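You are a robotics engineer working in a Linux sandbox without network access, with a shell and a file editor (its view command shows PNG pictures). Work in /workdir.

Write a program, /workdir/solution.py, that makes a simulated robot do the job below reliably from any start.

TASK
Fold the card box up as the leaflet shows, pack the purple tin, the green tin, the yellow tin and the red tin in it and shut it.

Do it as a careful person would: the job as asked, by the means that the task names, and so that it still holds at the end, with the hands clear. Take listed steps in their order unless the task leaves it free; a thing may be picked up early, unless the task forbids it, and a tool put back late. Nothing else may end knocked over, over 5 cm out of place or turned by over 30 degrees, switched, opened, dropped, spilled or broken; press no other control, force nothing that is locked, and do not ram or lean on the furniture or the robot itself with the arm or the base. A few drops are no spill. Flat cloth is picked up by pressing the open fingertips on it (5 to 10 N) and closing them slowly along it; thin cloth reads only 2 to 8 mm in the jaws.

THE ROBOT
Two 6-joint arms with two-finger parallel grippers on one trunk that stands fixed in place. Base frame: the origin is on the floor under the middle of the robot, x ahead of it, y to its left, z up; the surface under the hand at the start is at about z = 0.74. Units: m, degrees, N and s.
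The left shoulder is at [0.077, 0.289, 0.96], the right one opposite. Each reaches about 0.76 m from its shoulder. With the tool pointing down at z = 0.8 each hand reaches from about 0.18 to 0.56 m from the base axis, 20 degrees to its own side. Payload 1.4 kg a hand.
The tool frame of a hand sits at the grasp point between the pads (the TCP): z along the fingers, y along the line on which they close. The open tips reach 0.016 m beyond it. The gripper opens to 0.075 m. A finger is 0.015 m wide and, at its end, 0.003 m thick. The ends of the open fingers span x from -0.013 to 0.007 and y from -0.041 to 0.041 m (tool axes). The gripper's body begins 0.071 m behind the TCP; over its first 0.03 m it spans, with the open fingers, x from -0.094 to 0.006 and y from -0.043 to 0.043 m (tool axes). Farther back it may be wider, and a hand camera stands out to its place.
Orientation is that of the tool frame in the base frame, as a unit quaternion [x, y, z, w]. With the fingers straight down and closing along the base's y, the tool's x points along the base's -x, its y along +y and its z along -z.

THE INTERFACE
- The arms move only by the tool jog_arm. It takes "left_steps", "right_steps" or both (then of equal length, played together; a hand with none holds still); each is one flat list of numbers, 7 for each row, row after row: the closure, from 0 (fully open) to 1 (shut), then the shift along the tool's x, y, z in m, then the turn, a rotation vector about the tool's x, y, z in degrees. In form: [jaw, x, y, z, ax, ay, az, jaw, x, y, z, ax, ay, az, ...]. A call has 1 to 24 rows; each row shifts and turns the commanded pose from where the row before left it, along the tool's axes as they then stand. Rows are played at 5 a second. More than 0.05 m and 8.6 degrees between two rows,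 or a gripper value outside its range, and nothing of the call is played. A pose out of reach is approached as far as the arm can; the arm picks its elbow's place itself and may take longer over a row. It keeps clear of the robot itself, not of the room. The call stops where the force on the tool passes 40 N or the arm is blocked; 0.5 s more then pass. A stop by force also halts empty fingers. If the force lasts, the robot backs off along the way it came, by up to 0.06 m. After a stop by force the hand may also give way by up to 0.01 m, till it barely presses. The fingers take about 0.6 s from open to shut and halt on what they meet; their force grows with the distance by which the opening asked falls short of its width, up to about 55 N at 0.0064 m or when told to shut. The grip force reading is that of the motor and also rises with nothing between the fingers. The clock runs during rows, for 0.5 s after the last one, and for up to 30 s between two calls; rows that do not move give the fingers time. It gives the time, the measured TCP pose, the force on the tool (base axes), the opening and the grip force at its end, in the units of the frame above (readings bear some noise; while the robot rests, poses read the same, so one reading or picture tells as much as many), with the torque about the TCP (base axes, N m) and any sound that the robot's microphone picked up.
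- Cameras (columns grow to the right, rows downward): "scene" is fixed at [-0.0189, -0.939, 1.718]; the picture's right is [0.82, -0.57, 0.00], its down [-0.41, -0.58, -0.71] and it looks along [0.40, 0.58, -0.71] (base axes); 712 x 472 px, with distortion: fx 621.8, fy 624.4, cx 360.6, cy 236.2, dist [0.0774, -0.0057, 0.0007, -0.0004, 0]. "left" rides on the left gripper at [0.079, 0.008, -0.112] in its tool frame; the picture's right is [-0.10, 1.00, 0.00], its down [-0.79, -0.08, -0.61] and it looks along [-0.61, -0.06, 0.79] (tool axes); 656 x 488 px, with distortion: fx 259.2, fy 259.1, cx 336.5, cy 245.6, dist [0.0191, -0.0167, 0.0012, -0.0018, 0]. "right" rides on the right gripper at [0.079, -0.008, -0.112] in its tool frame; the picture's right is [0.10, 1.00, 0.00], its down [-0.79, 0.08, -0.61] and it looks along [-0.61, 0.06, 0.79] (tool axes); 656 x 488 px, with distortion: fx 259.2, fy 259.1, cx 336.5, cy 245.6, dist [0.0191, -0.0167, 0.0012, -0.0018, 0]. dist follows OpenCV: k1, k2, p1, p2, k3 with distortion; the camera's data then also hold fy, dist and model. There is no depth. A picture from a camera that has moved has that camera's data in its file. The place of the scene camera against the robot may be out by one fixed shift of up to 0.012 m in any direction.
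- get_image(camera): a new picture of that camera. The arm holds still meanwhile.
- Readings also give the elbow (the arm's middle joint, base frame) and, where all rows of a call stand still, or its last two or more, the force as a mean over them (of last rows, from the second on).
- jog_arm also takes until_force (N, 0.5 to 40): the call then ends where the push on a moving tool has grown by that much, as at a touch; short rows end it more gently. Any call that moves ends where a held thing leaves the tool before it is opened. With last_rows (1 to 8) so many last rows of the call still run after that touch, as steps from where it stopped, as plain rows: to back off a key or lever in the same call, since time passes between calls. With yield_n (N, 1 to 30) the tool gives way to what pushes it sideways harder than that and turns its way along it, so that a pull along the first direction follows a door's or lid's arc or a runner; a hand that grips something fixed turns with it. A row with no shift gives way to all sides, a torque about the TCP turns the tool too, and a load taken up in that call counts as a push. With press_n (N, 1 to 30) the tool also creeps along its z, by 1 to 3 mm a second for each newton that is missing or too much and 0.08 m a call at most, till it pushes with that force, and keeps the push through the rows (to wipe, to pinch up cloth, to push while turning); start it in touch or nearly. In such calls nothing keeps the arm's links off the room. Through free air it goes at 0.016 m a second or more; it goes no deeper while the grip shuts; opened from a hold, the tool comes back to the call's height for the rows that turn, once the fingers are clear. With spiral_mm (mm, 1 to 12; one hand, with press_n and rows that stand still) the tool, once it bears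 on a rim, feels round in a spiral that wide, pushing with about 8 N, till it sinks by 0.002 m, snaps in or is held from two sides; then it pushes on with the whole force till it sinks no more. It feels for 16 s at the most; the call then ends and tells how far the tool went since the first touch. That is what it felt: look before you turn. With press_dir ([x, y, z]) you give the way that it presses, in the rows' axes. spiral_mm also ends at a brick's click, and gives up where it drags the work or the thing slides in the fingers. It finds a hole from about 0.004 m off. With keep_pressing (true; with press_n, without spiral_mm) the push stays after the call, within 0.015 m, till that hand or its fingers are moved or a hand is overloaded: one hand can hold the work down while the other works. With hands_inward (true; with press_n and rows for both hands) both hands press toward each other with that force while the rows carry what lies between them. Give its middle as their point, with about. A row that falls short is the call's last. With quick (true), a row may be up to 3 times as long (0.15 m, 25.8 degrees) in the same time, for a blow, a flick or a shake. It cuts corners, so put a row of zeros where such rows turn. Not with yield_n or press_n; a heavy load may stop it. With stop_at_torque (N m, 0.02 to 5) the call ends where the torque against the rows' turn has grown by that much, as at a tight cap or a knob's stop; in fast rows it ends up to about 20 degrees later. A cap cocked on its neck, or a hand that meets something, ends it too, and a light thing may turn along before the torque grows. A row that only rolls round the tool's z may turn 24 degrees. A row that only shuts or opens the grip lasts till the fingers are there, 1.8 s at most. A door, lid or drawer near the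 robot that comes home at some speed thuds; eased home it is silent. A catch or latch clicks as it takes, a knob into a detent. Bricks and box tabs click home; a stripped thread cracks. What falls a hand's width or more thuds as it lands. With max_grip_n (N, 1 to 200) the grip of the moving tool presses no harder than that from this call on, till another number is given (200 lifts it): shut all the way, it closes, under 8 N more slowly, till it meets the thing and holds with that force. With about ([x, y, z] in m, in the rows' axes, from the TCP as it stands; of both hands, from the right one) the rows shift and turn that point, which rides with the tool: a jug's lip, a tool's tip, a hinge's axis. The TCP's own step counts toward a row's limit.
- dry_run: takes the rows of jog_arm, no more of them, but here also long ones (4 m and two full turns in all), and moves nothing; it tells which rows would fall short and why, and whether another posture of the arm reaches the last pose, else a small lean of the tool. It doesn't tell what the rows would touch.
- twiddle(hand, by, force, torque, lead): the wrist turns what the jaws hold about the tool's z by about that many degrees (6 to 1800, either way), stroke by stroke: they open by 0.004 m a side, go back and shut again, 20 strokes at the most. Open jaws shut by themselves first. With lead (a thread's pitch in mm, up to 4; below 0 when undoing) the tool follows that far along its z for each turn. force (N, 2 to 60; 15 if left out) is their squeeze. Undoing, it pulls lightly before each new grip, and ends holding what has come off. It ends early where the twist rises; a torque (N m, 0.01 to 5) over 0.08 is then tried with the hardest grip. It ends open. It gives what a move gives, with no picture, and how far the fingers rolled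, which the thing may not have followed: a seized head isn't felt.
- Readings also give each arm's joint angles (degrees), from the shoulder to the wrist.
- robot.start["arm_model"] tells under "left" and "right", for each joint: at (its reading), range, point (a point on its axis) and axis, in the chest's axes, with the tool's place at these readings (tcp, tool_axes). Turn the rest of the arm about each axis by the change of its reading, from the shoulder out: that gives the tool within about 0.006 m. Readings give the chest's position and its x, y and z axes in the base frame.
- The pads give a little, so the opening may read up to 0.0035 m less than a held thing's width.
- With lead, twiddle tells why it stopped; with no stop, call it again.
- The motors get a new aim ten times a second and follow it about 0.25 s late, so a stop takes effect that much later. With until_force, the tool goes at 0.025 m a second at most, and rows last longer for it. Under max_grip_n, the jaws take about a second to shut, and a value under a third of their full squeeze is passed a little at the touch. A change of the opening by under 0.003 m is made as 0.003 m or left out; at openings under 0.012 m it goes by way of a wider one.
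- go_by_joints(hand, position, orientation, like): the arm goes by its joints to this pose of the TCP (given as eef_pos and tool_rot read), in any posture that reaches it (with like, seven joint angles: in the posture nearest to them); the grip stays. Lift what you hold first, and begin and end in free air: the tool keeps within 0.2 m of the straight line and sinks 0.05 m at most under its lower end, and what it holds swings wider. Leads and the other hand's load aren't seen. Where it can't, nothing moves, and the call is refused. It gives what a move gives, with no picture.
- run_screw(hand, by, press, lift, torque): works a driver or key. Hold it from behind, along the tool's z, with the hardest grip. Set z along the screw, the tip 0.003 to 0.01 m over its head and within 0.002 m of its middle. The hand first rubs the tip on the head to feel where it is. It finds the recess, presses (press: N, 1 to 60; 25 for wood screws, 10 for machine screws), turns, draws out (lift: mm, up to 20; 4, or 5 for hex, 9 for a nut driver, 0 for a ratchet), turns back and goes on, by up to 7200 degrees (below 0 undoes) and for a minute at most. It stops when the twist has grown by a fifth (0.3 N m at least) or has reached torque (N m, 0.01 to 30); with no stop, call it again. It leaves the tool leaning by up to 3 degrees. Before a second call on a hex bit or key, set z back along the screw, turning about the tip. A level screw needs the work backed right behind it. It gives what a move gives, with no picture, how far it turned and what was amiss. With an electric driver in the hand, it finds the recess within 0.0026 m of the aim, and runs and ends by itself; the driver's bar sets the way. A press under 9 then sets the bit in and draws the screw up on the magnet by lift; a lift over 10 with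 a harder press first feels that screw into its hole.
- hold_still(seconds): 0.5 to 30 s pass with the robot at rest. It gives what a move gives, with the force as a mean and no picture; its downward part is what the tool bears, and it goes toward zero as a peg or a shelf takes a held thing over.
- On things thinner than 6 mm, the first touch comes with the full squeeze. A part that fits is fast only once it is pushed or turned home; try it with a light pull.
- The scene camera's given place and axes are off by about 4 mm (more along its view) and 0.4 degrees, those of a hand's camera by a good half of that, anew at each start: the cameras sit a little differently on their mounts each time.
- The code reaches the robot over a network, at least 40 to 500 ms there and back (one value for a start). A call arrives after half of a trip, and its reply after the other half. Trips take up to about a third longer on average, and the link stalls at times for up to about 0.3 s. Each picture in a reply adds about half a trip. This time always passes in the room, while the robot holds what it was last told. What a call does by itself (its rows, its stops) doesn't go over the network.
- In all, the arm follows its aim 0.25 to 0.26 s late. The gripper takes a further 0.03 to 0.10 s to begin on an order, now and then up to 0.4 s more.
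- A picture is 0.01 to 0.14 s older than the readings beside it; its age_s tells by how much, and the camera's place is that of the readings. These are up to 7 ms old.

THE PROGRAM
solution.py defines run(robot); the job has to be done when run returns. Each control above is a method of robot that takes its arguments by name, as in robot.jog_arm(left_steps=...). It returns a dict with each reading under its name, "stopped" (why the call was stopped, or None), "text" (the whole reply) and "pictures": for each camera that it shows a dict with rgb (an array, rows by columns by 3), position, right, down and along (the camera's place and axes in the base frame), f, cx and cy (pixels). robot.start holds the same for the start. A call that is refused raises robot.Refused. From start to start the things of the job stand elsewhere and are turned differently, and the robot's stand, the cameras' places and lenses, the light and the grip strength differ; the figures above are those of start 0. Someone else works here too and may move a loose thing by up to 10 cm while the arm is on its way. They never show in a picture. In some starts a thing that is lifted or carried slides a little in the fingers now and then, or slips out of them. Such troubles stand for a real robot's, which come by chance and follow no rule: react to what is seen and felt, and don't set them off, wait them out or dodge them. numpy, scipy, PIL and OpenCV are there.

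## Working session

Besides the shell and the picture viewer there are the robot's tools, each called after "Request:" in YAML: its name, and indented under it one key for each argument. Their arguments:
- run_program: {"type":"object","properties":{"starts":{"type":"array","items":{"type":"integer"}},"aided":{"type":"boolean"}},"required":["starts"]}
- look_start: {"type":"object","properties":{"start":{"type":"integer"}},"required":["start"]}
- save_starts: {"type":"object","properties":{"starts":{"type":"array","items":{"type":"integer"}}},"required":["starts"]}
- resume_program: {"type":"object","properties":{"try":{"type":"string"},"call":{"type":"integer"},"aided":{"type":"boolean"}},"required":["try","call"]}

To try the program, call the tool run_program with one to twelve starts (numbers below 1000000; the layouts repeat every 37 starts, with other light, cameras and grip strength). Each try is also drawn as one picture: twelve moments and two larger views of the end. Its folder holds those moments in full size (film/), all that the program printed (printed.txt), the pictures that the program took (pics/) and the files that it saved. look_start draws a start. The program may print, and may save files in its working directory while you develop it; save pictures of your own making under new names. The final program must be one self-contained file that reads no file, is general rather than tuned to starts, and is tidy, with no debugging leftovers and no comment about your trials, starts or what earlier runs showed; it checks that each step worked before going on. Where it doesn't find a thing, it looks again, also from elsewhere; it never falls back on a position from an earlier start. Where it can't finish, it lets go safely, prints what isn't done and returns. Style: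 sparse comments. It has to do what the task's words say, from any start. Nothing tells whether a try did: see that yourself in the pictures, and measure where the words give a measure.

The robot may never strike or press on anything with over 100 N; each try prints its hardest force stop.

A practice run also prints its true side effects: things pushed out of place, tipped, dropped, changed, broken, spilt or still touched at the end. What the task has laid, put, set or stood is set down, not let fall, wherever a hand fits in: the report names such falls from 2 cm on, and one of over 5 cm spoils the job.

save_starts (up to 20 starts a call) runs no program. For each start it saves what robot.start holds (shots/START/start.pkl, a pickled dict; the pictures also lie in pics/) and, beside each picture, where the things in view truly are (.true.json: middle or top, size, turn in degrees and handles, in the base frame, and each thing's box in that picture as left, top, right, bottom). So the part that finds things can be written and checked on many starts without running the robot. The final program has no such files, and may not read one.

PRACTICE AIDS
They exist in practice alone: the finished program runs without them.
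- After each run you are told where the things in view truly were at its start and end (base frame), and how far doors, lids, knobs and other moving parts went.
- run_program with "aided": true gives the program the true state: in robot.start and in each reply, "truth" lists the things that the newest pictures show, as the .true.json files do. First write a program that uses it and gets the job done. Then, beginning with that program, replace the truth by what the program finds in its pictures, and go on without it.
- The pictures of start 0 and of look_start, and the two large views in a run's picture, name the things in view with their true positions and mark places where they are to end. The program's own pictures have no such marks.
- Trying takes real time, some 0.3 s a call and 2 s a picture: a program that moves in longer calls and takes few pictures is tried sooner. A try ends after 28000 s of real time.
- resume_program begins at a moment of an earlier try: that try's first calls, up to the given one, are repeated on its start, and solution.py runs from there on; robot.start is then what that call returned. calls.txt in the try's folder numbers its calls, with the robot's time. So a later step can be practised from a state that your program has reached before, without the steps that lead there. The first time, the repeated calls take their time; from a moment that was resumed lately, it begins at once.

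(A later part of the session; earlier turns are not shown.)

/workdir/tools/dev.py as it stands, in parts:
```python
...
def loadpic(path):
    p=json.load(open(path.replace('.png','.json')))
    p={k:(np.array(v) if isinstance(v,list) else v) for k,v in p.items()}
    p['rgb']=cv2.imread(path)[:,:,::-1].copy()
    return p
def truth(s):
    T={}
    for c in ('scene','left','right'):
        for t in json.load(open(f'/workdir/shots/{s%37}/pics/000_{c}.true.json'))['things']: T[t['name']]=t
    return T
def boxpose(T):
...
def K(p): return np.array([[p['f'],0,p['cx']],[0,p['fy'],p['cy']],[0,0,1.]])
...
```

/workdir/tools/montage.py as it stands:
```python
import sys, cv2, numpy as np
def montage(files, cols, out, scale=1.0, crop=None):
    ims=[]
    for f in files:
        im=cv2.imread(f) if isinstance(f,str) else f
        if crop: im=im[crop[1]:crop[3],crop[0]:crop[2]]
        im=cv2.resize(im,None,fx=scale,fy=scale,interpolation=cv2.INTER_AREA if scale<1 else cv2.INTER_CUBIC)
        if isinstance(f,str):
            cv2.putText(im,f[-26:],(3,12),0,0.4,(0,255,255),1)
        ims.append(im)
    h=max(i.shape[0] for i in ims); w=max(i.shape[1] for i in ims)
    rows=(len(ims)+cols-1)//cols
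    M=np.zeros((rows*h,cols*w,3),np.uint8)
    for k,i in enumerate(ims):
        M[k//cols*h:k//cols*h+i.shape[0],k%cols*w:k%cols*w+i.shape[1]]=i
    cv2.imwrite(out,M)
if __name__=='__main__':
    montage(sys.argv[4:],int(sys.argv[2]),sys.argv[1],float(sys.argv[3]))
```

```bash
cd /workdir; cat src/e_acts.py
```

```text
def toe(R):
    """The lowest point of the shut fingertips, in the tool's frame."""
    return np.stack(np.broadcast_arrays(-0.5 + 7.5 * np.clip(-R[..., 2, 0] / 0.09, -1, 1), 0, 16), -1)


def placed(R, point):
    """Poses turned as R that have this point of the tool at R's origin."""
    return R @ shift(*np.moveaxis(-np.asarray(point, float), -1, 0))


def along(T, *vector):
    return (T[..., :3, :3] @ np.stack(np.broadcast_arrays(*vector), -1)[..., None].astype(float))[..., 0]


Task = namedtuple('Task', 'hand poses cost conditions')
HOLD_GAPE = 50.0
ROLL = ('front', 'top', 'inner', 'near front ear', 'far front ear')
SKIN = np.array([(x, y * (3 + 0.22 * d), 16 - d) for d in range(0, 41, 4) for x in (7, -8 - 0.9 * d) for y in (-1, 1)])


class Job(Rig):
    def holds(self, hand, xs, ys, push, box=None, gape=HOLD_GAPE):
        """Ways to press on the blank with both fingertips."""
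        x, y, roll, tilt = grid(xs, ys, np.arange(-180, 180, 30), [-45, -35, -25, -12, 0, 12, 25, 35, 45])
        R = self.box.pose @ shift(x, y, CARD) @ rz(roll) @ ry(tilt) @ DOWN
        conditions = dict(width=gape, force=np.array([0, 0, -push]), point=toe(R), touch=FLAT_PANELS, box=box)
        return Task(hand, placed(R, toe(R)), abs(tilt) / 150, conditions)

    def pair(self, work, hold, what, lever=None):
        """The best way for one hand to work while the other holds."""
        scores = [self.rate(task.hand, task.poses, **task.conditions) for task in (work, hold)]
        a, b = shortlist(scores[0], work.cost, 24), shortlist(scores[1], hold.cost, 400)
        if len(a) == 0 or len(b) == 0:
            raise Trouble(f'found no way for the {(hold if len(a) else work).hand} hand to {what}')
        gap = apart(*(self.bulk(task.hand, task.poses[rows], **rows_of(task.conditions, rows, len(task.poses))) for task, rows in ((work, a), (hold, b))))
        score = np.minimum(gap, np.minimum.outer(scores[0][a], scores[1][b]))
        cost = work.cost[a] + hold.cost[b].T + (lever(a, b) if lever else 0)
        i, j = np.unravel_index(np.argmax(merit(score, cost)), score.shape)
        print('  pair', what, work.hand, 'work %.2f hold %.2f gap %.2f cost %.2f' % (scores[0][a[i]], scores[1][b[j]], gap[i, j], cost[i, j]))
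        if score[i, j] < 0.05:
            raise Trouble(f'found no room for both hands to {what}')
        return a[i], hold.poses[b[j], 0]

    def hold(self, hand, pose, push, side=np.zeros(3), gape=HOLD_GAPE):
        arm, point = self.arms[hand], toe(pose)
        self.go(hand, shift(z=25) @ pose, gape)
        self.land(hand, pose, point)
        pose = shift(*(apply(arm.pose, point) - apply(pose, point))) @ pose
        force = np.array([0, 0, -0.7 * push])
        for share in (0, 1):
            self.play(hand, [Step(pose, None, force + share * side, point)] * 3)
            force[2] -= np.clip(push + arm.force[2], -10, 10)
        self.busy.add(hand)
        print('  hold', hand, apply(inv(self.box.pose) @ arm.pose, point).round(), 'tilt %.0f' % np.degrees(np.arccos(-pose[2, 2])), arm.force.round())

    def let_go(self, hand, rise=30):
        arm = self.arms[hand]
        self.busy.discard(hand)
        self.play(hand, [Step(arm.goal)])
        self.move(hand, shift(z=rise) @ arm.goal, rest=0)

    def pry(self, hand, G, length, touch, vs):
        """Starts a flat flap off the table: one fingertip presses behind the crease, the other pad turns the edge up."""
        arm = self.arms[hand]
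        v, facing, cant, most = grid(vs, [-1, 1], [-25, -12, 0, 12, 25], [17, 22, 27, 32])
        lean = np.linspace(0, 1, 3) * (most + 3) - 3
        R = G @ shift(length - 69, v, CARD) @ ry(-lean) @ rx(cant) @ rz(90 * facing) @ DOWN
        heel = toe(R[:, :1]) + facing[..., None] * [0, 40, 0]
        i = self.choose(hand, placed(R, heel), GAPE, abs(cant) / 60 + (32 - most) / 30 + abs(v) / 500, 'start a fold', touch=touch,
                        force=along(G, -np.array([0, 5, 5]), 0, -28), point=heel)
        v, facing, cant, most, corner = v[i, 0], facing[i, 0], cant[i, 0], most[i, 0], heel[i, 0] * [1, 0, 1]
        print('  v', v, 'facing', facing, 'cant', cant, 'most', most)

        def inner(width):
            return corner + [0, facing * (width / 2 + 2.5), 0]

        def at(u, z, lean, point):
            return placed(G @ shift(u, v, z) @ ry(-lean) @ rx(cant) @ rz(90 * facing) @ DOWN, point)

        def log(tag, cam='scene'):
            self.picture(cam); T = inv(G) @ arm.pose
            print('  ', tag, 'w %.1f f %.0f' % (arm.width, arm.squeeze), apply(T, inner(arm.width)).round(1), (G[:3, :3].T @ arm.force).round(), 'b %.1f' % (-facing * np.degrees(np.arcsin(T[2, 1]))), state(self))

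        outer = corner - [0, facing * GAPE / 2, 0]
        self.go(hand, at(length + 8, 22, -3.5, outer), GAPE)
        before = self.box.pose
        self.look(hand)
        G = self.box.pose @ inv(before) @ G
        G = shift(z=self.land(hand, at(length + 8, 0, -3.5, outer), outer)) @ G
        u, v = apply(inv(G) @ arm.pose, inner(GAPE))[:2]
        force = np.array([0, 0, -20.0])

        def bear(leans, widths, width=0, **options):
            steps = [Step(at(u, CARD, b, inner(w)), w if width is None else width, along(G, *force), inner(w)) for b, w in zip(leans, widths)]
            self.play(hand, steps, **options)

        for _ in range(2):
            bear([-2.8] * 3, [GAPE] * 3, None)
            force[2] -= np.clip(31 + arm.force[2], -10, 10)
        bear([-2.8] * 5, [GAPE - 6] * 5, max_grip_n=11)
        log('squeeze')
        for n, b in enumerate(np.arange(2, most + 1, 5)):
            force[0] = -np.clip(b + 1, 0, 5)
            force[2] -= 0.5 * np.clip(31 + arm.force[2], -6, 6)
            bear([b - 3.3, b - 1.6, b, b], [arm.width] * 4, max_grip_n=9.5 + n % 2 * 0.5)
        log(b)
        u, width, full = apply(inv(G) @ arm.pose, inner(arm.width))[0], arm.width, force.copy()
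        steps = []
        for t in np.linspace(0, 1, 9)[1:]:
            w = width + (GAPE - width) * min(1, 2 * t)
            steps.append(Step(at(u, CARD, most * (1 - t) + 8 * t, inner(w)), w, along(G, *(0.7 * full * [(1 - t) ** 2, 0, 1 - t * t])), inner(w)))
        self.play(hand, steps + [Step(at(u, 30, 8, inner(GAPE)))] * 2, max_grip_n=200)
        log('back')

    def fold_side(self, name):
        hand, length, end = 'right', LENGTHS[name], name[:-4]
        touch = (name, 'base', end + 'front ear', end + 'back ear')
        s = 1 if end == 'far ' else -1
        if self.box.angles[name] < 8:
            self.pry(hand, self.box.crease(name) @ shift(z=-CARD / 2), length, touch, [-30, 0, 30])
            self.box.angles[name] = 19
            cheat(self)
        rest = self.box.angles[name]

        def corner(angle):
            return np.array([length * cos(angle) + 1.5 * sin(angle), 1.5 + length * sin(angle) - 1.5 * cos(angle)])

        low = max(2, corner(rest)[1] - 16)
        under = corner(rest)[1] - low
        way = [(corner(rest)[0] + 12, low, 0, 0)] + [(corner(rest)[0] + 1, low, push, 0) for push in (1, 3, 5)]
        way += [(*(corner(a) + [2, -under]), 6, 0) for a in np.arange(rest + 6, 75, 6) if corner(a)[1] - under < 30]
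        way += [(u, 31, 6, 0) for u in np.arange(way[-1][0] - 7, -16, -7)] + [(-22, 29, 6, 2), (-27, 26, 6, 5)]
        way = np.array(way)
        G = self.box.crease(name) @ shift(z=-CARD / 2)
        v, facing, lean, cant, wide = grid(s * np.array([-50, -30, -10]), [-1, 1], [-15, -8, -3, 3, 10], [-35, -20, -10, 0, 10, 20, 35], [0, 1])
        R = ry(-lean) @ rx(cant) @ rz(90 * facing) @ DOWN
        u, z, push, _ = way[[0, 3, -7, -1]].T
        gape = wide * np.interp(u, (-30, 0, 35), (20, 35, GAPE))
        nose = toe(G @ R) + (facing * np.where(wide, -gape / 2, 3))[..., None] * [0, 1, 0]
        conditions = dict(width=gape, force=along(G, -push, 0, 0), point=nose, touch=touch, box=self.box.but({name: np.array([rest, rest, 80, 138])}))
        cost = abs(cant) / 200 + (lean + 15) / 60 - 0.15 * wide + 9 * wide * (low - GAPE * sin(lean) < 6)
        work = Task(hand, placed(G @ shift(u, v, z) @ R, nose), cost, conditions)
        hold = self.holds(OTHER[hand], s * np.array([-30, -10, 10]), [-10, 15, 40, 60], 25)
        spot = apply(inv(G) @ hold.poses[:, 0], TIP)
        i, pose = self.pair(work, hold, 'fold the ' + name, lambda a, b: abs(v[a] - spot[b, 1]) / 300 - spot[b, 0] / 400)
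        print('  v', v[i], 'facing', facing[i], 'lean', lean[i], 'cant', cant[i], 'wide', wide[i])
        R, nose, v, facing, wide = R[i, 0], nose[i, 0], v[i, 0], facing[i, 0], wide[i, 0]

        def at(u, z, push=0, down=0):
            gape = wide * np.interp(u, (-30, 0, 35), (20, 35, GAPE))
            point = np.array([nose[0], facing * (-gape / 2 if wide else 3), nose[2]])
            return Step(placed(G @ shift(u, v, z) @ R, point), gape, along(G, -push, 0, -down), point)

        def log(tag):
            self.picture('scene'); a = self.arms[hand]
            print('  ', tag, apply(inv(G) @ a.pose, nose * [1, a.width / 75 if wide else 1, 1]).round(1), (G[:3, :3].T @ a.force).round(), state(self))

        self.go(hand, at(way[0, 0], low + 30).pose, wide * GAPE)
        self.hold(OTHER[hand], pose, 25, along(G, 2, 0, 0))
        self.play(hand, [at(way[0, 0], low + 12)] + [at(*row) for row in way] + [at(*way[-1])] * 3)
        log('over')
        self.call('hold_still', seconds=5)
        self.play(hand, [at(-20, 30, 4), at(-5, 32, 2), at(15, 34), at(25, 45), at(25, 70)])
        self.let_go(OTHER[hand])
        self.box.angles[name] = 78
        log('done')

    def fold_ear(self, name, most=152):
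        """One finger sweeps the ear round while the other stays outside the side; the jaws then close on both."""
        side, front = PANELS[name].parent, 'front' in name
        hand, rest = 'left' if front else 'right', self.box.angles[name]
        box = self.box.but({side: 85 if front else 90})
        E = box.crease(name)
        inward = -np.sign(E[2, 1])
        H = E @ rx(90 * inward)
        angles = np.r_[rest - 24, rest - 12, np.linspace(rest, most, 17)]
        x = 42 * cos(angles) + 1.5 * sin(angles)
        y = 42 * sin(angles) - 1.5 * cos(angles) - np.interp(angles, (70, 100), (5, 0))
        gape = np.maximum(y + np.interp(angles, (118, 142), (25, 2.5)), 14)
        tilt, swing, cant = grid([30, 36, 42, 50], [-24, -12, 0, 12, 24], [-10, 0, 10])
        point = np.stack(np.broadcast_arrays(-8, -inward * gape / 2, 16), -1)
        poses = placed(H @ shift(x, inward * y, 0) @ rz(swing * np.interp(angles, (60, 130), (1, 0.3))) @ rx(cant) @ ori(180, tilt, 180), point)
        push = np.interp(angles, (rest - 12, rest + 10, 100, 140), (0, 0.8, 0.8, 0))
        force = along(H, -push * sin(angles), inward * push * cos(angles), 0)
        key = np.arange(0, len(angles), 3)
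        conditions = dict(width=gape[key], force=force[key], point=point[key], touch=(name, side), box=box.but({name: np.maximum(angles[key], rest)}))
        cost = abs(tilt - 44) / 30 + abs(swing) / 60 + abs(cant) / 30
        hold = self.holds(OTHER[hand], [-30, 0, 30], [-30, -65, -112] if front else [20, 50], 20)
        i, pose = self.pair(Task(hand, poses[:, key], cost, conditions), hold, 'fold the ' + name)
        print('  tilt', tilt[i], 'swing', swing[i], 'cant', cant[i])
        steps = [Step(*step) for step in zip(poses[i], gape, force, point)]
        self.go(hand, shift(z=45) @ steps[0].pose, gape[0])
        self.hold(OTHER[hand], pose, 20)
        half = np.searchsorted(angles, 70)
        self.play(hand, [Step(shift(z=20) @ steps[0].pose), steps[0]])

        def log(k, step, bias):
            if k >= 8:
                self.picture(hand); print('  ', k, (H[:3, :3].T @ (apply(self.arms[hand].pose, step.point) - apply(step.pose, step.point)) * [1, inward, 1]).round(), (H[:3, :3].T @ bias * [1, inward, 1]).round(1), state(self))

        self.follow(hand, steps, 2, log)
        self.call('hold_still', seconds=2)
        self.picture(hand); print('  over', (H[:3, :3].T @ (self.arms[hand].pose - steps[-1].pose)[:3, 3]).round(), 'w %.0f' % self.arms[hand].width, state(self))
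        back = [step._replace(force=np.zeros(3)) for step in steps[:half - 1:-1]]
        self.play(hand, back + [Step(shift(z=z) @ back[-1].pose) for z in (0, 20, 45)])
        self.box.angles[name] = 88
        self.let_go(OTHER[hand])
        self.picture(hand); print('  done', state(self))

    def start_front(self, hand='left'):
        self.pry(hand, self.box.crease('top') @ shift(z=-CARD / 2), 60, ('front', 'top', 'inner'), [-47, -15, 0, 15, 47])
        self.box.angles.update(top=6, inner=6)

    def follow(self, hand, steps, chunk=2, watch=None):
        """Plays the steps a few at a time, pushing harder or less as the soft wrist lags or leads."""
        arm, bias = self.arms[hand], np.zeros(3)
        for k in range(0, len(steps), chunk):
            part = [step._replace(force=step.force + bias) for step in steps[k:k + chunk]]
            if not self.play(hand, part + part[-1:]):
                raise Trouble(f'the {hand} hand was stopped')
            last = part[-1]
            bias = np.clip(bias + 0.15 * (apply(last.pose, last.point) - apply(arm.pose, last.point)), -5, 5)
            if watch: watch(k, last, bias)
        return bias

    def fold_front(self):
        """One finger rolls the front wall up and over the ears, then the other backs it from outside."""
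        hand, arm = 'left', self.arms['left']
        G = self.box.crease('front') @ shift(z=-CARD / 2)
        # The wall's three angles; then the tool's tilt, its opening, the fingertip's overlap and its push inward and up.
        way = np.array([(0, 2, 8, 35, 0, 12, 0, -1), (0, 2, 8, 35, 0, 12, 2, -1), (1, 6, 17, 35, 0, 24, 5, -1), (15, 12, 28, 35, 0, 22, 3, 0),
                        (42, 14, 29, 35, 30, 13, 2, 0.5), (72, 12, 24, 38, 50, 9, 2, -1), (88, 16, 28, 38, 60, 8, 2.5, -2),
                        (87, 26, 54, 34, 60, 9, 0.5, -4), (85, 26, 88, 24, 48, 14, -1, -4), (88, 32, 114, 10, 30, 14, -1, -3),
                        (90, 45, 120, 2, 16, 16, 0, -2), (90, 58, 118, 0, 15, 10, 0, 0)], float)
        stage = np.arange(0.75, len(way) - 0.9, 0.25)
        *angles, tilt, gape, overlap, push, lift = (np.interp(stage, np.arange(len(way)), column) for column in way.T)
        edge = apply(inv(G) @ self.box.but(dict(zip(ROLL, angles))).panel('inner'), [0, 194.5, 0])
        heading = np.maximum(sum(angles), 102 - tilt)
        u = edge[:, 0] - overlap * cos(heading) + np.interp(heading, (150, 200), (3, 0)) + 12 * (stage < 1)
        z = np.maximum(edge[:, 2] - overlap * sin(heading), 0.5)
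        v, facing, first, last = grid([-35, -15, 15, 35], [-1, 1], [-25, -12, 0, 12, 25], np.arange(-45, 46, 11.25))
        R = G @ shift(u, v, z) @ ry(tilt) @ rx(first + (last - first) * np.clip((stage - 9.5) / 1.5, 0, 1)) @ rz(90 * facing) @ DOWN
        point = (facing * gape / 2)[..., None] * [0, 1, 0] + TIP + (toe(R) - TIP) * (z < 15)[:, None]
        poses, force = placed(R, point), along(G, -push, 0, lift)
        key = np.arange(1, len(stage), 4)
        box = self.box.but({name: a[key] for name, a in zip(ROLL, angles)})
        roll = Task(hand, poses[:, key], abs(first) / 60 + abs(last) / 120 + abs(v) / 150,
                    dict(width=gape[key], force=force[key], point=point[:, key], box=box, touch=ROLL + ('base',)))
        cost = roll.cost + np.clip(1 - self.rate(hand, roll.poses, **roll.conditions), 0, None)[:, None] * 2
        i, press = self.pair(Task(hand, poses[:, -1:], cost, dict(width=15, touch=ROLL + ('base',))), self.ridge('right'), 'press the tabs home')
        same = (v == v[i]) & (facing == facing[i]) & (last == last[i])
        hold = self.holds('right', [-20, 0, 20], [-65, -50, -35], 25)
        i, pose = self.pair(roll._replace(cost=roll.cost + 99 * ~same), hold, 'fold the front wall')
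        print('  v', v[i], 'facing', facing[i], 'cant', first[i], last[i])

        def log(tag, step, bias=np.zeros(3)):
            if tag in (2, 4, 8, 12, 20, 28, 32, 36, 40) or isinstance(tag, str):
                self.picture('right'); T = inv(G) @ arm.pose
                print('  ', tag, 'w%.0f f%.0f' % (arm.width, arm.squeeze), apply(inv(G) @ step.pose, step.point)[::2].round(), apply(T, step.point)[::2].round(), (G[:3, :3].T @ arm.force)[::2].round(), ' '.join('%.0f' % self.ta[k] for k in ROLL + ('near side', 'far side')))

        self.go(hand, shift(z=25) @ poses[i, 0], 0)
        self.hold('right', pose, 25)
        rise = self.land(hand, poses[i, 0], point[i, 0])
        steps = [Step(*step) for step in zip(shift(z=rise) @ poses[i], gape, force, point[i])]
        self.follow(hand, steps, 2, log)
        self.play(hand, steps[-1:] * 3)
        self.box.angles.update(front=90, top=60, inner=120)
        for end in ('near ', 'far '):
            self.box.angles.update({end + 'side': 88, end + 'front ear': 90})
        self.let_go('right')
        self.busy.add(hand)
        log('let go', steps[-1]); print(state(self)); self.press = press; checkpoint(self, 'rolled')
        self.latch_front(press)

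    def latch_front(self, pose):
        """The left hand keeps the inner wall lightly pinched while the right one presses its tabs home."""
        left, right = self.arms['left'], self.arms['right']
        G = self.box.crease('front') @ shift(z=-CARD / 2)
        self.go('right', shift(z=20) @ pose, 0)
        self.land('right', pose)
        pose, force = shift(*(apply(right.pose, TIP) - apply(pose, TIP))) @ pose, np.array([0, 0, -15.0])
        self.heard = ''
        for n, push in enumerate((25, 30, 34, 34, 36, 36, 37, 37)):
            for _ in range(2):
                self.play('right', [Step(pose, 0, force)] * 3)
                force[2] -= 0.8 * np.clip(push + right.force[2], -10, 10)
            self.play('left', [Step(left.goal, 0)] * 7, max_grip_n=5 + 2 * (n % 2))
            self.picture('right'); print('  ', push, right.force.round(), 'w%.1f f%.0f' % (left.width, left.squeeze), apply(inv(G) @ right.pose, TIP).round(1), ' '.join('%s=%.1f' % (k, self.ta[k]) for k in ROLL[:3]), self.heard)
            if self.heard.count('click') >= 2:
                break
        self.box.angles.update(top=90, inner=90)
        self.let_go('right')
        self.play('left', [Step(left.goal, 30)] * 4, max_grip_n=200)
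        self.let_go('left', 60)

    def ridge(self, hand):
        """Ways to press on the front wall's top."""
        G = self.box.crease('front') @ shift(z=-CARD / 2)
        v, facing, swing, tilt, cant = grid([-55, -40, -25, 25, 40, 55], [-1, 1], [-40, -20, 0, 20, 40], [-25, -12, 0], np.arange(-45, 46, 15))
        R = G @ shift(-5, v, np.array([58, 85])) @ ry(tilt) @ rx(cant) @ rz(90 + 90 * facing + swing) @ DOWN
        box = self.box.but(dict(front=90, top=60, inner=120))
        conditions = dict(width=0, force=np.array([(0, 0, -34), (0, 0, 0)]), touch=ROLL, box=box)
        return Task(hand, placed(R, TIP), abs(tilt) / 50 + abs(cant) / 100 + abs(swing) / 100 + abs(v) / 200, conditions)

    def look(self, hand):
        B, n = local(self, hand)
        print('  look', n, untwist(inv(self.box.pose) @ B).round(1) if n else '')
        if n > 40:
            tip = self.arms[hand].pose[:3, 3]
            F = flatten(B)
            self.box.pose = shift(*(tip - apply(F @ inv(B), tip))[:2], 0) @ F


FLAT_PANELS = ('base', 'front', 'top', 'inner', 'back', 'lid')
```

```bash
cd /workdir; cat src/f_lid.py src/x_exp.py tmp/r.py; cat tools/mk.sh tools/mock.py tools/dev.py
```

```text
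LID = ('back', 'lid', 'tuck', 'near wing', 'far wing')


class Job(Job):
    def fold_back(self):
        """Raises the back wall by one of the lid's wings while the left hand holds the tray."""
        hand, arm = 'right', self.arms['right']
        angles = np.linspace(0, 88, 14)
        s, v, facing, cant, bend = grid([-1, 1], [-255, -235, -215], [-90, 90], np.arange(0, 61, 7.5), [0, 12, 24, 36])
        lean = s * (90 - self.box.angles['near wing'] - bend * angles / 88)
        grip = placed(shift(s * 81.7, v, 1.5) @ ry(lean) @ shift(z=22) @ rx(cant) @ rz(facing) @ DOWN, TIP)
        key = [0, 4, 8, 11, 13]
        poses = self.box.but({'back': angles}).panel('lid') @ grip
        work = Task(hand, poses[:, key], abs(cant - 35) / 100 + bend / 100, dict(width=20, box=self.box.but({'back': angles[key]}), touch=('near wing', 'far wing', 'lid', 'tuck')))
        i, pose = self.pair(work, self.holds('left', [-30, 0, 30], [25, 50], 20), 'fold the back wall')
        print('  s', s[i], 'v', v[i], 'facing', facing[i], 'cant', cant[i], bend[i])
        poses = poses[i]
        self.go(hand, poses[0] @ shift(z=-45), 36)
        self.hold('left', pose, 20)
        self.move(hand, poses[0])
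        self.play(hand, [Step(poses[0], 0)] * 6, max_grip_n=40)
        self.picture(hand); print('  w', arm.width, arm.squeeze, state(self))
        steps = [Step(T, 0) for T in poses]
        self.play(hand, steps + steps[-1:] * 3)
        self.picture('scene'); print('  top', arm.force.round(), state(self))
        self.play(hand, steps[:3:-1])
        self.play(hand, [Step(poses[4], 36)] * 4, max_grip_n=200)
        self.move(hand, poses[4] @ shift(z=-45), rest=0)
        self.let_go('left')
        self.box.angles['back'] = 28

    def shut(self):
        """The left fingertips stand before the front wall while a right one sweeps the lid over."""
        hand, arm, rest = 'right', self.arms['right'], self.box.angles['back']
        # The back wall's and the lid's angles, the fingertip's place along the lid and its distance from it, its push.
        way = np.array([(rest, 0, 195, 30, 0), (rest, 0, 145, 26, 0), (50, 6, 135, 12, 0.5), (66, 14, 115, 0, 1), (80, 26, 75, 0, 1.5), (90, 42, 50, 0, 3),
                        (90, 62, 55, 0, 3), (90, 80, 90, 0, 3), (90, 90, 140, 0, 6)])
        stage = np.arange(0, len(way) - 0.9, 0.25)
        back, lid, r, off, push = (np.interp(stage, np.arange(len(way)), column) for column in way.T)
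        box = self.box.but(dict(back=back, lid=lid))
        F = box.panel('lid')
        v, roll, tilt, cant = grid([-30, 0, 30], np.arange(-180, 180, 45), [25, 35, 45], [-25, -12, 0, 12, 25])
        R = self.box.pose @ rx(tilt * np.interp(stage, (5, 8), (1, 0.4))) @ ry(cant) @ rz(roll) @ DOWN
        R[..., :3, 3] = (F @ shift(v, -137.7 - r, -off - 3 * (stage < 6)))[..., :3, 3]
        poses, force = placed(R, TIP), along(F, 0, 0, push)
        key = np.arange(0, len(stage), 4)
        work = Task(hand, poses[:, key], abs(cant) / 100 + abs(v) / 200 + abs(tilt - 35) / 100, dict(width=0, force=force[key], box=box.pick((slice(None), key)), touch=('lid', 'tuck')))
        facing, lean, side = grid([-90, 90], [15, 25, 35, 45], [-20, 0, 20])
        R = self.box.pose @ shift(0, 92, 0) @ rx(-lean) @ ry(0 * side) @ rz(facing) @ DOWN
        stop = Task('left', placed(R, toe(R)), lean / 200, dict(width=60, force=np.array([0, 0, -12.0]), point=toe(R), touch=ROLL))
        i, pose = self.pair(work, stop, 'shut the lid')
        print('  v', v[i], 'roll', roll[i], 'tilt', tilt[i], 'cant', cant[i])
        self.go(hand, poses[i, 0], 0)
        self.hold('left', pose, 12, gape=60)

        def log(k, step, bias):
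            if k % 4 == 2 or k >= 20 or k < 0:
                self.picture('left'); B = inv(self.box.pose); print('  ', k, apply(B @ step.pose, TIP).round(), apply(B @ arm.pose, TIP).round(), (B[:3, :3] @ arm.force).round(), state(self), self.heard)

        self.heard = ''
        steps = [Step(T, 0, f) for T, f in zip(poses[i], force)]
        bias = self.follow(hand, steps, 2, log)
        for push in (10, 18, 28):
            self.play(hand, [steps[-1]._replace(force=np.array([0, 0, -push]))] * 4); log(-push, steps[-1], bias)
        checkpoint(self, 'pressed')
        self.let_go(hand, 60); log(-1, steps[-1], bias)
        self.call('hold_still', seconds=5); log(-1, steps[-1], bias)
        self.let_go('left', 60)

    def carry(self, hand, B):
        """Slides the tray to the pose B by its front wall."""
        trays = np.array([self.box.pose, B])
        v, facing, cant = grid([-45, -20, 0, 20, 45], [0, 180], np.arange(-30, 46, 7.5))
        poses = trays @ placed(shift(v, 83.3, 30) @ ry(-cant) @ rz(facing) @ DOWN, TIP)
        poses = poses[self.choose(hand, poses, 25, abs(cant) / 100 + abs(v) / 150, 'slide the tray', box=Box(trays, self.box.angles), touch=ROLL)]
        self.go(hand, shift(z=45) @ poses[0], 40)
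        self.move(hand, poses[0])
        self.play(hand, [Step(poses[0], 0)] * 6, max_grip_n=20)
        self.move(hand, poses[1], pace=12, rest=2)
        self.box.pose = B
        self.play(hand, [Step(poses[1], 35)] * 4, max_grip_n=200)
        self.let_go(hand, 45)

    def fold_flap(self, name, most):
        """The right hand starts a flap and sweeps it over while the left one pins the panel that it hangs on."""
        hand, arm, length, parent = 'right', self.arms['right'], LENGTHS[name], PANELS[name].parent
        touch = (name, parent) + tuple(ear for ear, panel in PANELS.items() if panel.parent == name)
        s = np.sign(PANELS[name].hinge[0])
        if self.box.angles[name] < 8:
            self.pry(hand, self.box.crease(name) @ shift(z=-CARD / 2), length, touch, [-20, 0, 20])
            self.box.angles[name] = 19
            cheat(self)
        rest, high = self.box.angles[name], 0.6 * length

        def face(angle, r=length):
            return np.array([r * cos(angle) + 1.5 * sin(angle), 1.5 + r * sin(angle) - 1.5 * cos(angle)])

        low = np.clip(face(rest)[1] - 16, 2, high)
        under = face(rest)[1] - low
        way = [(face(rest)[0] + 12, low, 0, 0)] + [(face(rest)[0] + 1, low, push, 0) for push in (1, 3, 4.5)]
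        way += [(*(face(a) + [2, -under]), 5, 0) for a in np.arange(rest + 6, 75, 6) if face(a)[1] - under < high]
        way += [(u, high, 5, 0) for u in np.arange(way[-1][0] - 7, -0.3 * length, -7)]
        way += [(*face(a, 0.74 * length), 6 * sin(a), -6 * cos(a)) for a in np.linspace(126, most, 2 + int((most - 126) / 10))]
        way = np.array(way)
        G = self.box.crease(name) @ shift(z=-CARD / 2)
        spots = s * np.array([-50, -30, -10]) if parent == 'base' else s * np.array([-25, -5, 15, 30]) if s else [-30, 0, 30]
        v, facing, lean, cant, wide = grid(spots, [-1, 1], [-15, -8, -3, 3, 10], [-20, -10, 0, 10, 20], [0, 1])
        R = ry(-lean) @ rx(cant) @ rz(90 * facing) @ DOWN
        u, z, push, down = way[[0, 3, np.argmin(abs(way[:, 0] - 8)), -1]].T
        gape = wide * np.interp(u, (-30, 0, 35), (14, 35, GAPE))
        nose = toe(G @ R) + (facing * np.where(wide, -gape / 2, 3))[..., None] * [0, 1, 0]
        conditions = dict(width=gape, force=along(G, -push, 0, -down), point=nose, touch=touch, box=self.box.but({name: np.array([rest, rest, 80, most])}))
        cost = abs(cant) / 100 + (lean + 15) / 60 - 0.15 * wide + 9 * wide * (low - GAPE * sin(lean) < 6)
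        work = Task(hand, placed(G @ shift(u, v, z) @ R, nose), cost, conditions)
        if parent == 'base':
            hold = self.holds(OTHER[hand], s * np.array([-30, -10, 10]), [-10, 15, 40, 60], 25)
        else:
            hold = self.holds(OTHER[hand], [-25, 0, 25], [-200, -180, -160], 25)
        spot = apply(inv(G) @ hold.poses[:, 0], TIP)
        i, pose = self.pair(work, hold, 'fold the ' + name, lambda a, b: abs(v[a] - spot[b, 1]) / 200 - spot[b, 0] / 400)
        print('  v', v[i], 'facing', facing[i], 'lean', lean[i], 'cant', cant[i], 'wide', wide[i])
        R, nose, v, facing, wide = R[i, 0], nose[i, 0], v[i, 0], facing[i, 0], wide[i, 0]

        def at(u, z, push=0, down=0):
            gape = wide * np.interp(u, (-30, 0, 35), (14, 35, GAPE))
            point = np.array([nose[0], facing * (-gape / 2 if wide else 3), nose[2]])
            return Step(placed(G @ shift(u, v, z) @ R, point), gape, along(G, -push, 0, -down), point)

        def log(k, step, bias):
            if k % 6 == 0 or k < 0:
                self.picture(hand); print('  ', k, apply(inv(G) @ step.pose, step.point).round(), apply(inv(G) @ arm.pose, step.point).round(), (G[:3, :3].T @ arm.force).round(), state(self))

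        self.go(hand, at(way[0, 0], low + 30).pose, wide * GAPE)
        self.hold(OTHER[hand], pose, 25, along(G, 2, 0, 0))
        steps = [at(*row) for row in way]
        self.play(hand, [at(way[0, 0], low + 12)] + steps[:5])
        bias = self.follow(hand, steps[5:] + steps[-1:] * 2, 2, log)
        log(-1, steps[-1], bias)
        self.play(hand, [at(*row[:2], 0.4 * row[2]) for row in way[:3:-1] if row[0] < 8] + [at(15, high + 3), at(25, 45), at(25, 70)])
        self.let_go(OTHER[hand])
        self.box.angles[name] = 0.58 * most
        log(-2, steps[-1], bias)

    def pack(self, name, x, y):
        """Sets a tin down in the tray."""
        place = self.tins.pop(name)
        ends = np.array([shift(*place) @ rz(atan(self.box.pose[1, 0], self.box.pose[0, 0])), self.box.pose @ shift(x, y, CARD)])
        roll, tilt, spin = grid(np.arange(-180, 180, 15), [-24, -12, 0, 12, 24], np.arange(-90, 91, 30))
        R = rz(roll + spin * np.array([1, 0])) @ shift(z=9) @ ry(tilt) @ DOWN
        poses, best = ends @ placed(R, TIP), None
        cost = abs(tilt) / 80 + abs(spin) / 400
        scores = {hand: merit(self.rate(hand, poses, np.array([GAPE, 62])), cost[:, 0]) for hand in HANDS}
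        hand = max(HANDS, key=lambda hand: scores[hand].max())
        i = self.choose(hand, poses, np.array([GAPE, 62]), cost, 'pack the ' + name)
        arm, (start, end) = self.arms[hand], poses[i]
        print('  roll', roll[i], 'tilt', tilt[i], 'spin', spin[i])
        self.go(hand, shift(z=50) @ start, GAPE)
        self.move(hand, start, pace=12, rest=3)
        self.play(hand, [Step(start, 0)] * 7, max_grip_n=20)
        before = arm.force[2]
        self.move(hand, shift(z=80) @ start, pace=20, rest=3)
        print('  held', arm.width, arm.squeeze, before, arm.force)
        self.go(hand, shift(z=70) @ end)
        self.land(hand, end)
        self.play(hand, [Step(arm.goal, 62)] * 4, max_grip_n=200)
        self.move(hand, shift(z=70) @ end, pace=15, rest=0)
        self.tins[name] = apply(self.box.pose, [x, y, CARD])


import pickle, os, time
NAMES = {'card box ' + k: v for k, v in {'front wall': 'front', 'wall top': 'top', 'inner wall': 'inner', 'back wall': 'back', 'lid': 'lid', 'tuck flap': 'tuck'}.items()}
for _a, _b in (('right', 'near'), ('left', 'far')):
    for _c, _d in (('side', 'side'), ('front ear', 'front ear'), ('back ear', 'back ear'), ('lid wing', 'wing')):
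        NAMES[f'card box {_a} {_c}'] = f'{_b} {_d}'
def _note(g, reply):
    g.truth = reply.get('truth') or []
    if not hasattr(g, 'ta'): g.ta = {}; g.tbox = None; g.ttins = {}
    g.fresh = set()
    for t in g.truth:
        n = t['name']
        if 'now' in t:
            k = NAMES.get(n, 'tuck' if 'flap' in n else n); g.ta[k] = t['now']; g.fresh.add(k)
        elif n.endswith(' tin'): g.ttins[n] = np.array(t['centre']) * 1000 - [0, 0, 10]
        elif n == 'card box':
            c = np.array(t['centre']) * 1000; yaw = t['yaw'] - 180; num = den = 0
            for u in g.truth:
                k = NAMES.get(u['name'])
                if k in PANELS and PANELS[k].parent == 'base':
                    m = PANELS[k].hinge; d = np.array(u['pivot'][:2]) * 1000 - c[:2]
                    num += m[0] * d[1] - m[1] * d[0]; den += m[0] * d[0] + m[1] * d[1]
            if den > 10000 and t['tilt'] < 3: yaw = (atan(num, den) + ((yaw + 180) % 360 - 180)) / 2
            g.tbox = shift(c[0], c[1], TABLE) @ rz(yaw); g.ttilt = t['tilt']; g.tz = c[2]
Rig.note = _note
def state(g):
    D = inv(g.box.pose) @ g.gauge @ g.tbox; hide = getattr(g, 'hide', ())
    D = inv(g.box.pose) @ g.gauge @ g.tbox
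    return 'box d(%.0f %.0f %.1f) t%s ' % (D[0, 3], D[1, 3], atan(D[1, 0], D[0, 0]), g.ttilt) + ' '.join(
        '%s%s%.0f' % (''.join(w[0] for w in k.split()) if ' ' in k else k, '=' if k in g.fresh else '~', v) for k, v in g.ta.items() if abs(v) > 0.7 and k not in hide and (k in g.fresh or abs(v) > 10))
def cheat(g, cam='scene'):
    g.picture(cam); s = state(g)
    g.box = Box(flatten(g.gauge @ g.tbox), {k: v for k, v in g.ta.items() if k in PANELS})
    g.tins = {k: apply(g.gauge, v) for k, v in g.ttins.items()}
    return s
def checkpoint(g, name):
    d = {k: v for k, v in g.__dict__.items() if k != 'robot'}
    d.update(arms={h: a.__dict__ for h, a in g.arms.items()}, box=g.box.__dict__, fixtures={k: tuple(v) for k, v in g.fixtures.items()})
    pickle.dump(d, open(name + '.pkl', 'wb')); print('checkpoint', name, 'call', g.calls)
def restore(robot, path, cls=None):
    d = pickle.load(open('/workdir/runs/' + path, 'rb')); cls = cls or Job
    g = cls.__new__(cls); g.__dict__.update(d); g.robot = robot
    for h in HANDS:
        a = Arm.__new__(Arm); a.__dict__.update(d['arms'][h]); g.arms[h] = a
    g.__dict__.setdefault('busy', set()); g.__dict__.setdefault('laden', set())
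    g.box = Box(**d['box']); g.fixtures = {k: Solid(*v) for k, v in d['fixtures'].items()} | FIXTURES
    g.fixtures.setdefault('rack', Solid(shift(372, -68 - 405 - 200, 1000), np.array([600, 200, 500]), 0))
    return g
def leaflet(x, y, yaw=-3):
    return Solid(shift(x, y, TABLE) @ rz(yaw) @ ry(20) @ shift(40, 0, 140), np.array([40, 210, 141]), 0)
def begin(robot, cls=None):
    g = (cls or Job)(robot); g.note(robot.start); g.gauge = np.eye(4); g.box = Box(g.tbox); cheat(g)
    g.fixtures['leaflet'] = leaflet(g.box.pose[0, 3] + 175, g.box.pose[1, 3])
    g.fixtures['rack'] = Solid(shift(372, g.box.pose[1, 3] - 405 - 200, 1000), np.array([600, 200, 500]), 0)
    for h in ('right', 'left'):
        g.park(OTHER[h]); s = -SIDE[h]
        for p, R in (([0, -20 * s, 170], ori(0, 10, 30 * s)), ([0, -20 * s, 120], ori(70 * s, 25, 70 * s)), ([-20, -30 * s, 60], ori(100 * s, 10, 0)),
                     ([0, -10 * s, 70], ori(40 * s, 35, 90 * s)), ([20, -40 * s, 140], ori(-10 * s, 25, 0)), ([10, -60 * s, 60], ori(-50 * s, 15, 60 * s))):
            g.go(h, g.box.pose @ shift(*p) @ R @ shift(*-TIP)); f = g.survey(h)
    g.gauge = g.box.pose @ inv(g.tbox)
    print('gauge', untwist(inv(g.tbox) @ g.box.pose).round(1), [a.cal[:6].round(1) for a in g.arms.values()], [a.sag.round(2) for a in g.arms.values()])
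    return g
def local(g, h):
    a = g.arms[h]; f = fit_flat(g.picture(h), inv(a.camera(a.links)) @ g.box.pose)
    return (a.camera(a.links) @ f[0], f[1]) if f else (None, 0)
def why(g, hand, poses, width, force=None, point=TIP, box=None, touch=(), top=2, ease=0):
    arm = g.arms[hand]; q, slack = arm.solve(poses); pushed = q if force is None else arm.loaded(q, force, point)
    parts = {'j%d' % (j + 1): np.minimum(np.minimum(q, pushed) - LOWEST, HIGHEST - np.maximum(q, pushed))[..., j] / 8 for j in range(6)}
    parts['reach'] = np.minimum(slack, np.minimum(q, pushed)[..., 2] - FORE_BEND - 12) / 10
    c = arm.balls(q, np.broadcast_to(width, slack.shape)); need = np.minimum(0.2 * FROM_TIP, 20)
    for name, solid in (g.fixtures | {n: tin_solid(p) for n, p in g.tins.items()} | (box or g.box).solids()).items():
        gap = distance(solid, c) - RADII
        parts[name] = (np.where(ON_FINGER, np.inf, gap / need) if name in touch else np.where(FROM_TIP > 15, gap / need, np.inf) if name == 'table' else gap / (need + 4)).min(-1)
    parts['trunk'] = (distance(BOARD, balls(hand, pushed, np.broadcast_to(width, slack.shape))) - RADII - 7).min(-1) / 12
    tot = np.min([v.min(-1) for v in parts.values()], 0)
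    for i in np.argsort(-tot)[:top]:
        print('  why', hand, i, ' '.join('%s[%d]=%.2f' % (k, v[i].argmin(), v[i].min()) for k, v in sorted(parts.items(), key=lambda kv: kv[1][i].min())[:3]))
_rate = Rig.rate
def _rate2(g, hand, poses, width, **k):
    s = _rate(g, hand, poses, width, **k)
    if s.max() < getattr(g, 'explain', 0.3) and len(s) > 2: why(g, hand, poses, width, **k)
    return s
Rig.rate = _rate2
def run(robot):
    g=restore(robot,'060_start1/tuck.pkl'); g.hide=ROLL+('near side','far side','near back ear','far back ear')
    g.fold_back(); print(cheat(g)); checkpoint(g,'back')
    for name,x,y in (('purple tin',-37,-38),('green tin',37,-38),('yellow tin',-37,26),('red tin',37,26)):
        g.pack(name,x,y); print(cheat(g))
    checkpoint(g,'packed')
    g.shut()
#!/bin/bash
cd /workdir; cat src/[a-w]_*.py src/x_exp.py "$@" > solution.py; python3 -m py_compile solution.py
"""Kinematic stand-in: python3 tools/mock.py START [ckpt]"""
import sys, os, json, pickle, numpy as np
sys.path.insert(0,'/workdir'); sys.path.insert(0,'/workdir/tools')
import solution as S
from dev import truth
from scipy.spatial.transform import Rotation as Rot
class Mock:
    class Refused(Exception): pass
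    def __init__(s,n):
        s.start=pickle.load(open(f'/workdir/shots/{n}/start.pkl','rb')); s.start['truth']=list(truth(n).values())
        s.T={h:S.tool_pose(s.start,h) for h in S.HANDS}; s.w={h:0.075 for h in S.HANDS}; s.rows=0
    def reply(s):
        r=dict(s.start); r['stopped']=None; r['text']=''
        for h in S.HANDS:
            r[h+'_eef_pos']=(s.T[h][:3,3]/1000).tolist(); r[h+'_tool_rot']=Rot.from_matrix(s.T[h][:3,:3]).as_quat().tolist(); r[h+'_grip_width']=s.w[h]
        return r
    def jog_arm(s,**a):
        for h in S.HANDS:
            R=np.reshape(a.get(h+'_steps',[]),(-1,7)); assert len(R)<=24; s.rows+=len(R)
            for r in R:
                assert 0<=r[0]<=1 and np.linalg.norm(r[1:4])<=0.05 and np.linalg.norm(r[4:])<=8.6,r
                s.T[h]=s.T[h]@S.twist(np.r_[r[1:4]*1000,r[4:]]); s.w[h]=0.075*(1-r[0])
        return s.reply()
    def hold_still(s,seconds): return s.reply()
    def get_image(s,camera): return {'pictures':s.start['pictures'],'truth':s.start['truth']}
if __name__=='__main__':
    os.makedirs('/workdir/tmp/mock',exist_ok=True); os.chdir('/workdir/tmp/mock')
    m=Mock(int(sys.argv[1]) if len(sys.argv)>1 else 1)
    if hasattr(S,'fit_flat'): S.fit_flat=lambda *a,**k: None
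    old=S.restore
    def restore(robot,path,cls=None):
        g=old(robot,path,cls); m.T={h:a.command for h,a in g.arms.items()}; return g
    S.restore=restore; S.Rig.land=lambda s,h,p,pt=None:(s.move(h,p),0)[1]
    S.cheat=lambda g,cam='scene':''
    S.run(m); print('rows',m.rows)
import json, numpy as np, cv2, pickle
from scipy.spatial.transform import Rotation as Rot
def loadpic(path):
    p=json.load(open(path.replace('.png','.json')))
    p={k:(np.array(v) if isinstance(v,list) else v) for k,v in p.items()}
    p['rgb']=cv2.imread(path)[:,:,::-1].copy()
    return p
def truth(s):
    T={}
    for c in ('scene','left','right'):
        for t in json.load(open(f'/workdir/shots/{s%37}/pics/000_{c}.true.json'))['things']: T[t['name']]=t
    return T
def boxpose(T):
    b=T['card box']; c=np.array(b['centre']); a=np.radians(b['yaw']-180)
    num=0;den=0
    for n,m in (('card box inner wall',(0,169.5)),('card box back wall',(0,-112.3)),('card box lid',(0,-219.4)),('card box right front ear',(-112.1,112.2)),('card box right back ear',(-112.1,-112.2)),('card box front wall',(0,112.3)),('card box right side',(-112.2,0)),('card box left side',(112.2,0))):
        if n in T:
            d=(np.array(T[n]['centre'])-c)[:2]*1000
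            num+=m[0]*d[1]-m[1]*d[0]; den+=m[0]*d[0]+m[1]*d[1]
    a=np.arctan2(num,den)
    return c,a
def K(p): return np.array([[p['f'],0,p['cx']],[0,p['fy'],p['cy']],[0,0,1.]])
def proj(p,P,R=None,t=None):
    R=np.array([p['right'],p['down'],p['along']]) if R is None else R
    t=p['position'] if t is None else t
    X=(np.asarray(P,float).reshape(-1,3)-t)@R.T
    return cv2.projectPoints(X,np.zeros(3),np.zeros(3),K(p),np.array(p['dist'],float))[0][:,0]
```

```bash
cd /workdir; python3 - <<'E'
import sys; sys.path.insert(0,'tools')
from dev import *
for s in range(37):
    p=loadpic(f'shots/{s}/pics/000_scene.png'); T=truth(s); c,a=boxpose(T)
    print(s,(p['position']*1000).round(),p['along'].round(2),'box',(c*1000).round()[:2],round(np.degrees(a)), [ (n,(np.array(t['centre'])*1000).round()[:2].tolist(),t.get('yaw')) for n,t in T.items() if 'card box' not in n and 'tin' not in n])
E
```

```text
0 [ -19. -939. 1718.] [ 0.4   0.58 -0.71] box [ 478. -191.] -8 []
1 [-222. -836. 1658.] [ 0.4   0.65 -0.64] box [372. -68.] -10 []
2 [-451. 1497. 2155.] [ 0.37 -0.7  -0.61] box [325. -47.] 11 []
3 [  16. -682. 1511.] [ 0.3   0.57 -0.76] box [ 369. -141.] 4 []
4 [ -24. 1082. 1309.] [ 0.39 -0.84 -0.38] box [363.  25.] -3 []
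5 [ -45. -712. 1457.] [ 0.38  0.61 -0.7 ] box [ 301. -160.] -5 []
6 [   44. -1006.  1728.] [ 0.27  0.6  -0.75] box [ 404. -185.] -19 []
7 [ 221. -700. 1416.] [ 0.23  0.75 -0.62] box [437.   1.] -1 []
8 [-135. -645. 1419.] [ 0.41  0.6  -0.69] box [342. -68.] -23 []
9 [  71. -750. 1502.] [ 0.36  0.64 -0.68] box [ 436. -162.] -1 []
10 [ 245. -666. 1596.] [ 0.26  0.57 -0.78] box [ 465. -159.] 18 []
11 [   0. -740. 1418.] [ 0.36  0.71 -0.6 ] box [ 396. -121.] 11 []
12 [ 133.  737. 1188.] [ 0.3  -0.87 -0.38] box [255. -97.] -8 [('box leaflet', [580.0, -73.0], -93.0)]
13 [ 121. -699. 1594.] [ 0.33  0.5  -0.8 ] box [ 387. -195.] -7 []
14 [  -6. -616. 1892.] [ 0.33  0.46 -0.83] box [420. -63.] -4 []
15 [ 135. -787. 1348.] [ 0.32  0.78 -0.55] box [500. -54.] -1 []
16 [ -90. -684. 1407.] [ 0.41  0.73 -0.54] box [389. -22.] -12 []
17 [  94. -578. 1596.] [ 0.22  0.58 -0.78] box [355. -48.] -21 []
18 [  98. -749. 1520.] [ 0.22  0.61 -0.76] box [ 310. -141.] -30 []
19 [ 169. -609. 1654.] [ 0.26  0.46 -0.85] box [ 428. -162.] -11 []
20 [-154. -795. 1768.] [ 0.37  0.53 -0.77] box [ 366. -117.] 4 []
21 [ 119. -700. 1498.] [ 0.33  0.62 -0.72] box [358. -96.] -21 []
22 [ 186. -690. 1668.] [ 0.25  0.45 -0.86] box [ 450. -247.] -10 []
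23 [ 1.000e+00 -6.590e+02  1.458e+03] [ 0.5   0.53 -0.68] box [ 419. -160.] 1 []
24 [ -384. -1391.  1764.] [ 0.44  0.7  -0.56] box [ 415. -230.] -25 []
25 [ 114. -770. 1444.] [ 0.31  0.71 -0.63] box [ 421. -101.] -3 []
26 [  50.  497. 1701.] [ 0.31 -0.4  -0.86] box [ 433. -105.] -10 []
27 [  52.  461. 1669.] [ 0.35 -0.57 -0.74] box [ 420. -230.] -9 []
28 [  15. -689. 1554.] [ 0.27  0.62 -0.74] box [ 336. -103.] -2 []
29 [ -39. -636. 1564.] [ 0.36  0.57 -0.74] box [ 426. -138.] -2 []
30 [ -14. -862. 1495.] [ 0.36  0.69 -0.62] box [ 422. -243.] 11 []
31 [ -10. -718. 1417.] [ 0.36  0.61 -0.7 ] box [ 394. -138.] -12 []
32 [ 158. -786. 1396.] [ 0.19  0.74 -0.65] box [ 412. -102.] -1 []
33 [  87. -656. 1546.] [ 0.42  0.58 -0.7 ] box [ 469. -107.] 10 []
34 [  84. -734. 1451.] [ 0.27  0.67 -0.69] box [ 316. -121.] 4 []
35 [ 138. -988. 1697.] [ 0.28  0.67 -0.68] box [ 425. -126.] 0 []
36 [ 132. -773. 1407.] [ 0.17  0.82 -0.54] box [275. -42.] -1 []
```

View /workdir/shots/1/pics/000_scene.png

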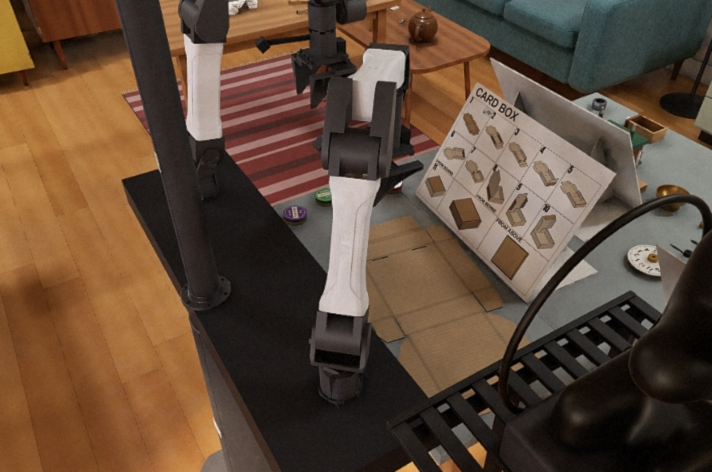

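```bash
cd /workdir; python3 - <<'E'
import sys; sys.path.insert(0,'tools')
from dev import *
def ray(p,uv):
    x=cv2.undistortPoints(np.array([[uv]],float),K(p),np.array(p['dist'],float))[0,0]
    return np.array([p['right'],p['down'],p['along']]).T@np.r_[x,1]
p=loadpic('shots/1/pics/000_scene.png')
for z in (0.85,0.9,0.95,1.0,1.05):
    print(z,[((p['position']+ray(p,uv)*(z-p['position'][2])/ray(p,uv)[2])*1000).round() for uv in ((388,425),(630,291))])
E
python3 tools/montage.py tmp/m.png 2 1.0 shots/12/pics/000_scene.png shots/4/pics/000_scene.png shots/26/pics/000_scene.png shots/2/pics/000_scene.png
```

```text
0.85 [array([  89., -407.,  850.]), array([ 614., -403.,  850.])]
0.9 [array([  70., -434.,  900.]), array([ 562., -430.,  900.])]
0.95 [array([  50., -460.,  950.]), array([ 510., -457.,  950.])]
1.0 [array([  31., -487., 1000.]), array([ 459., -484., 1000.])]
1.05 [array([  12., -514., 1050.]), array([ 407., -510., 1050.])]
```

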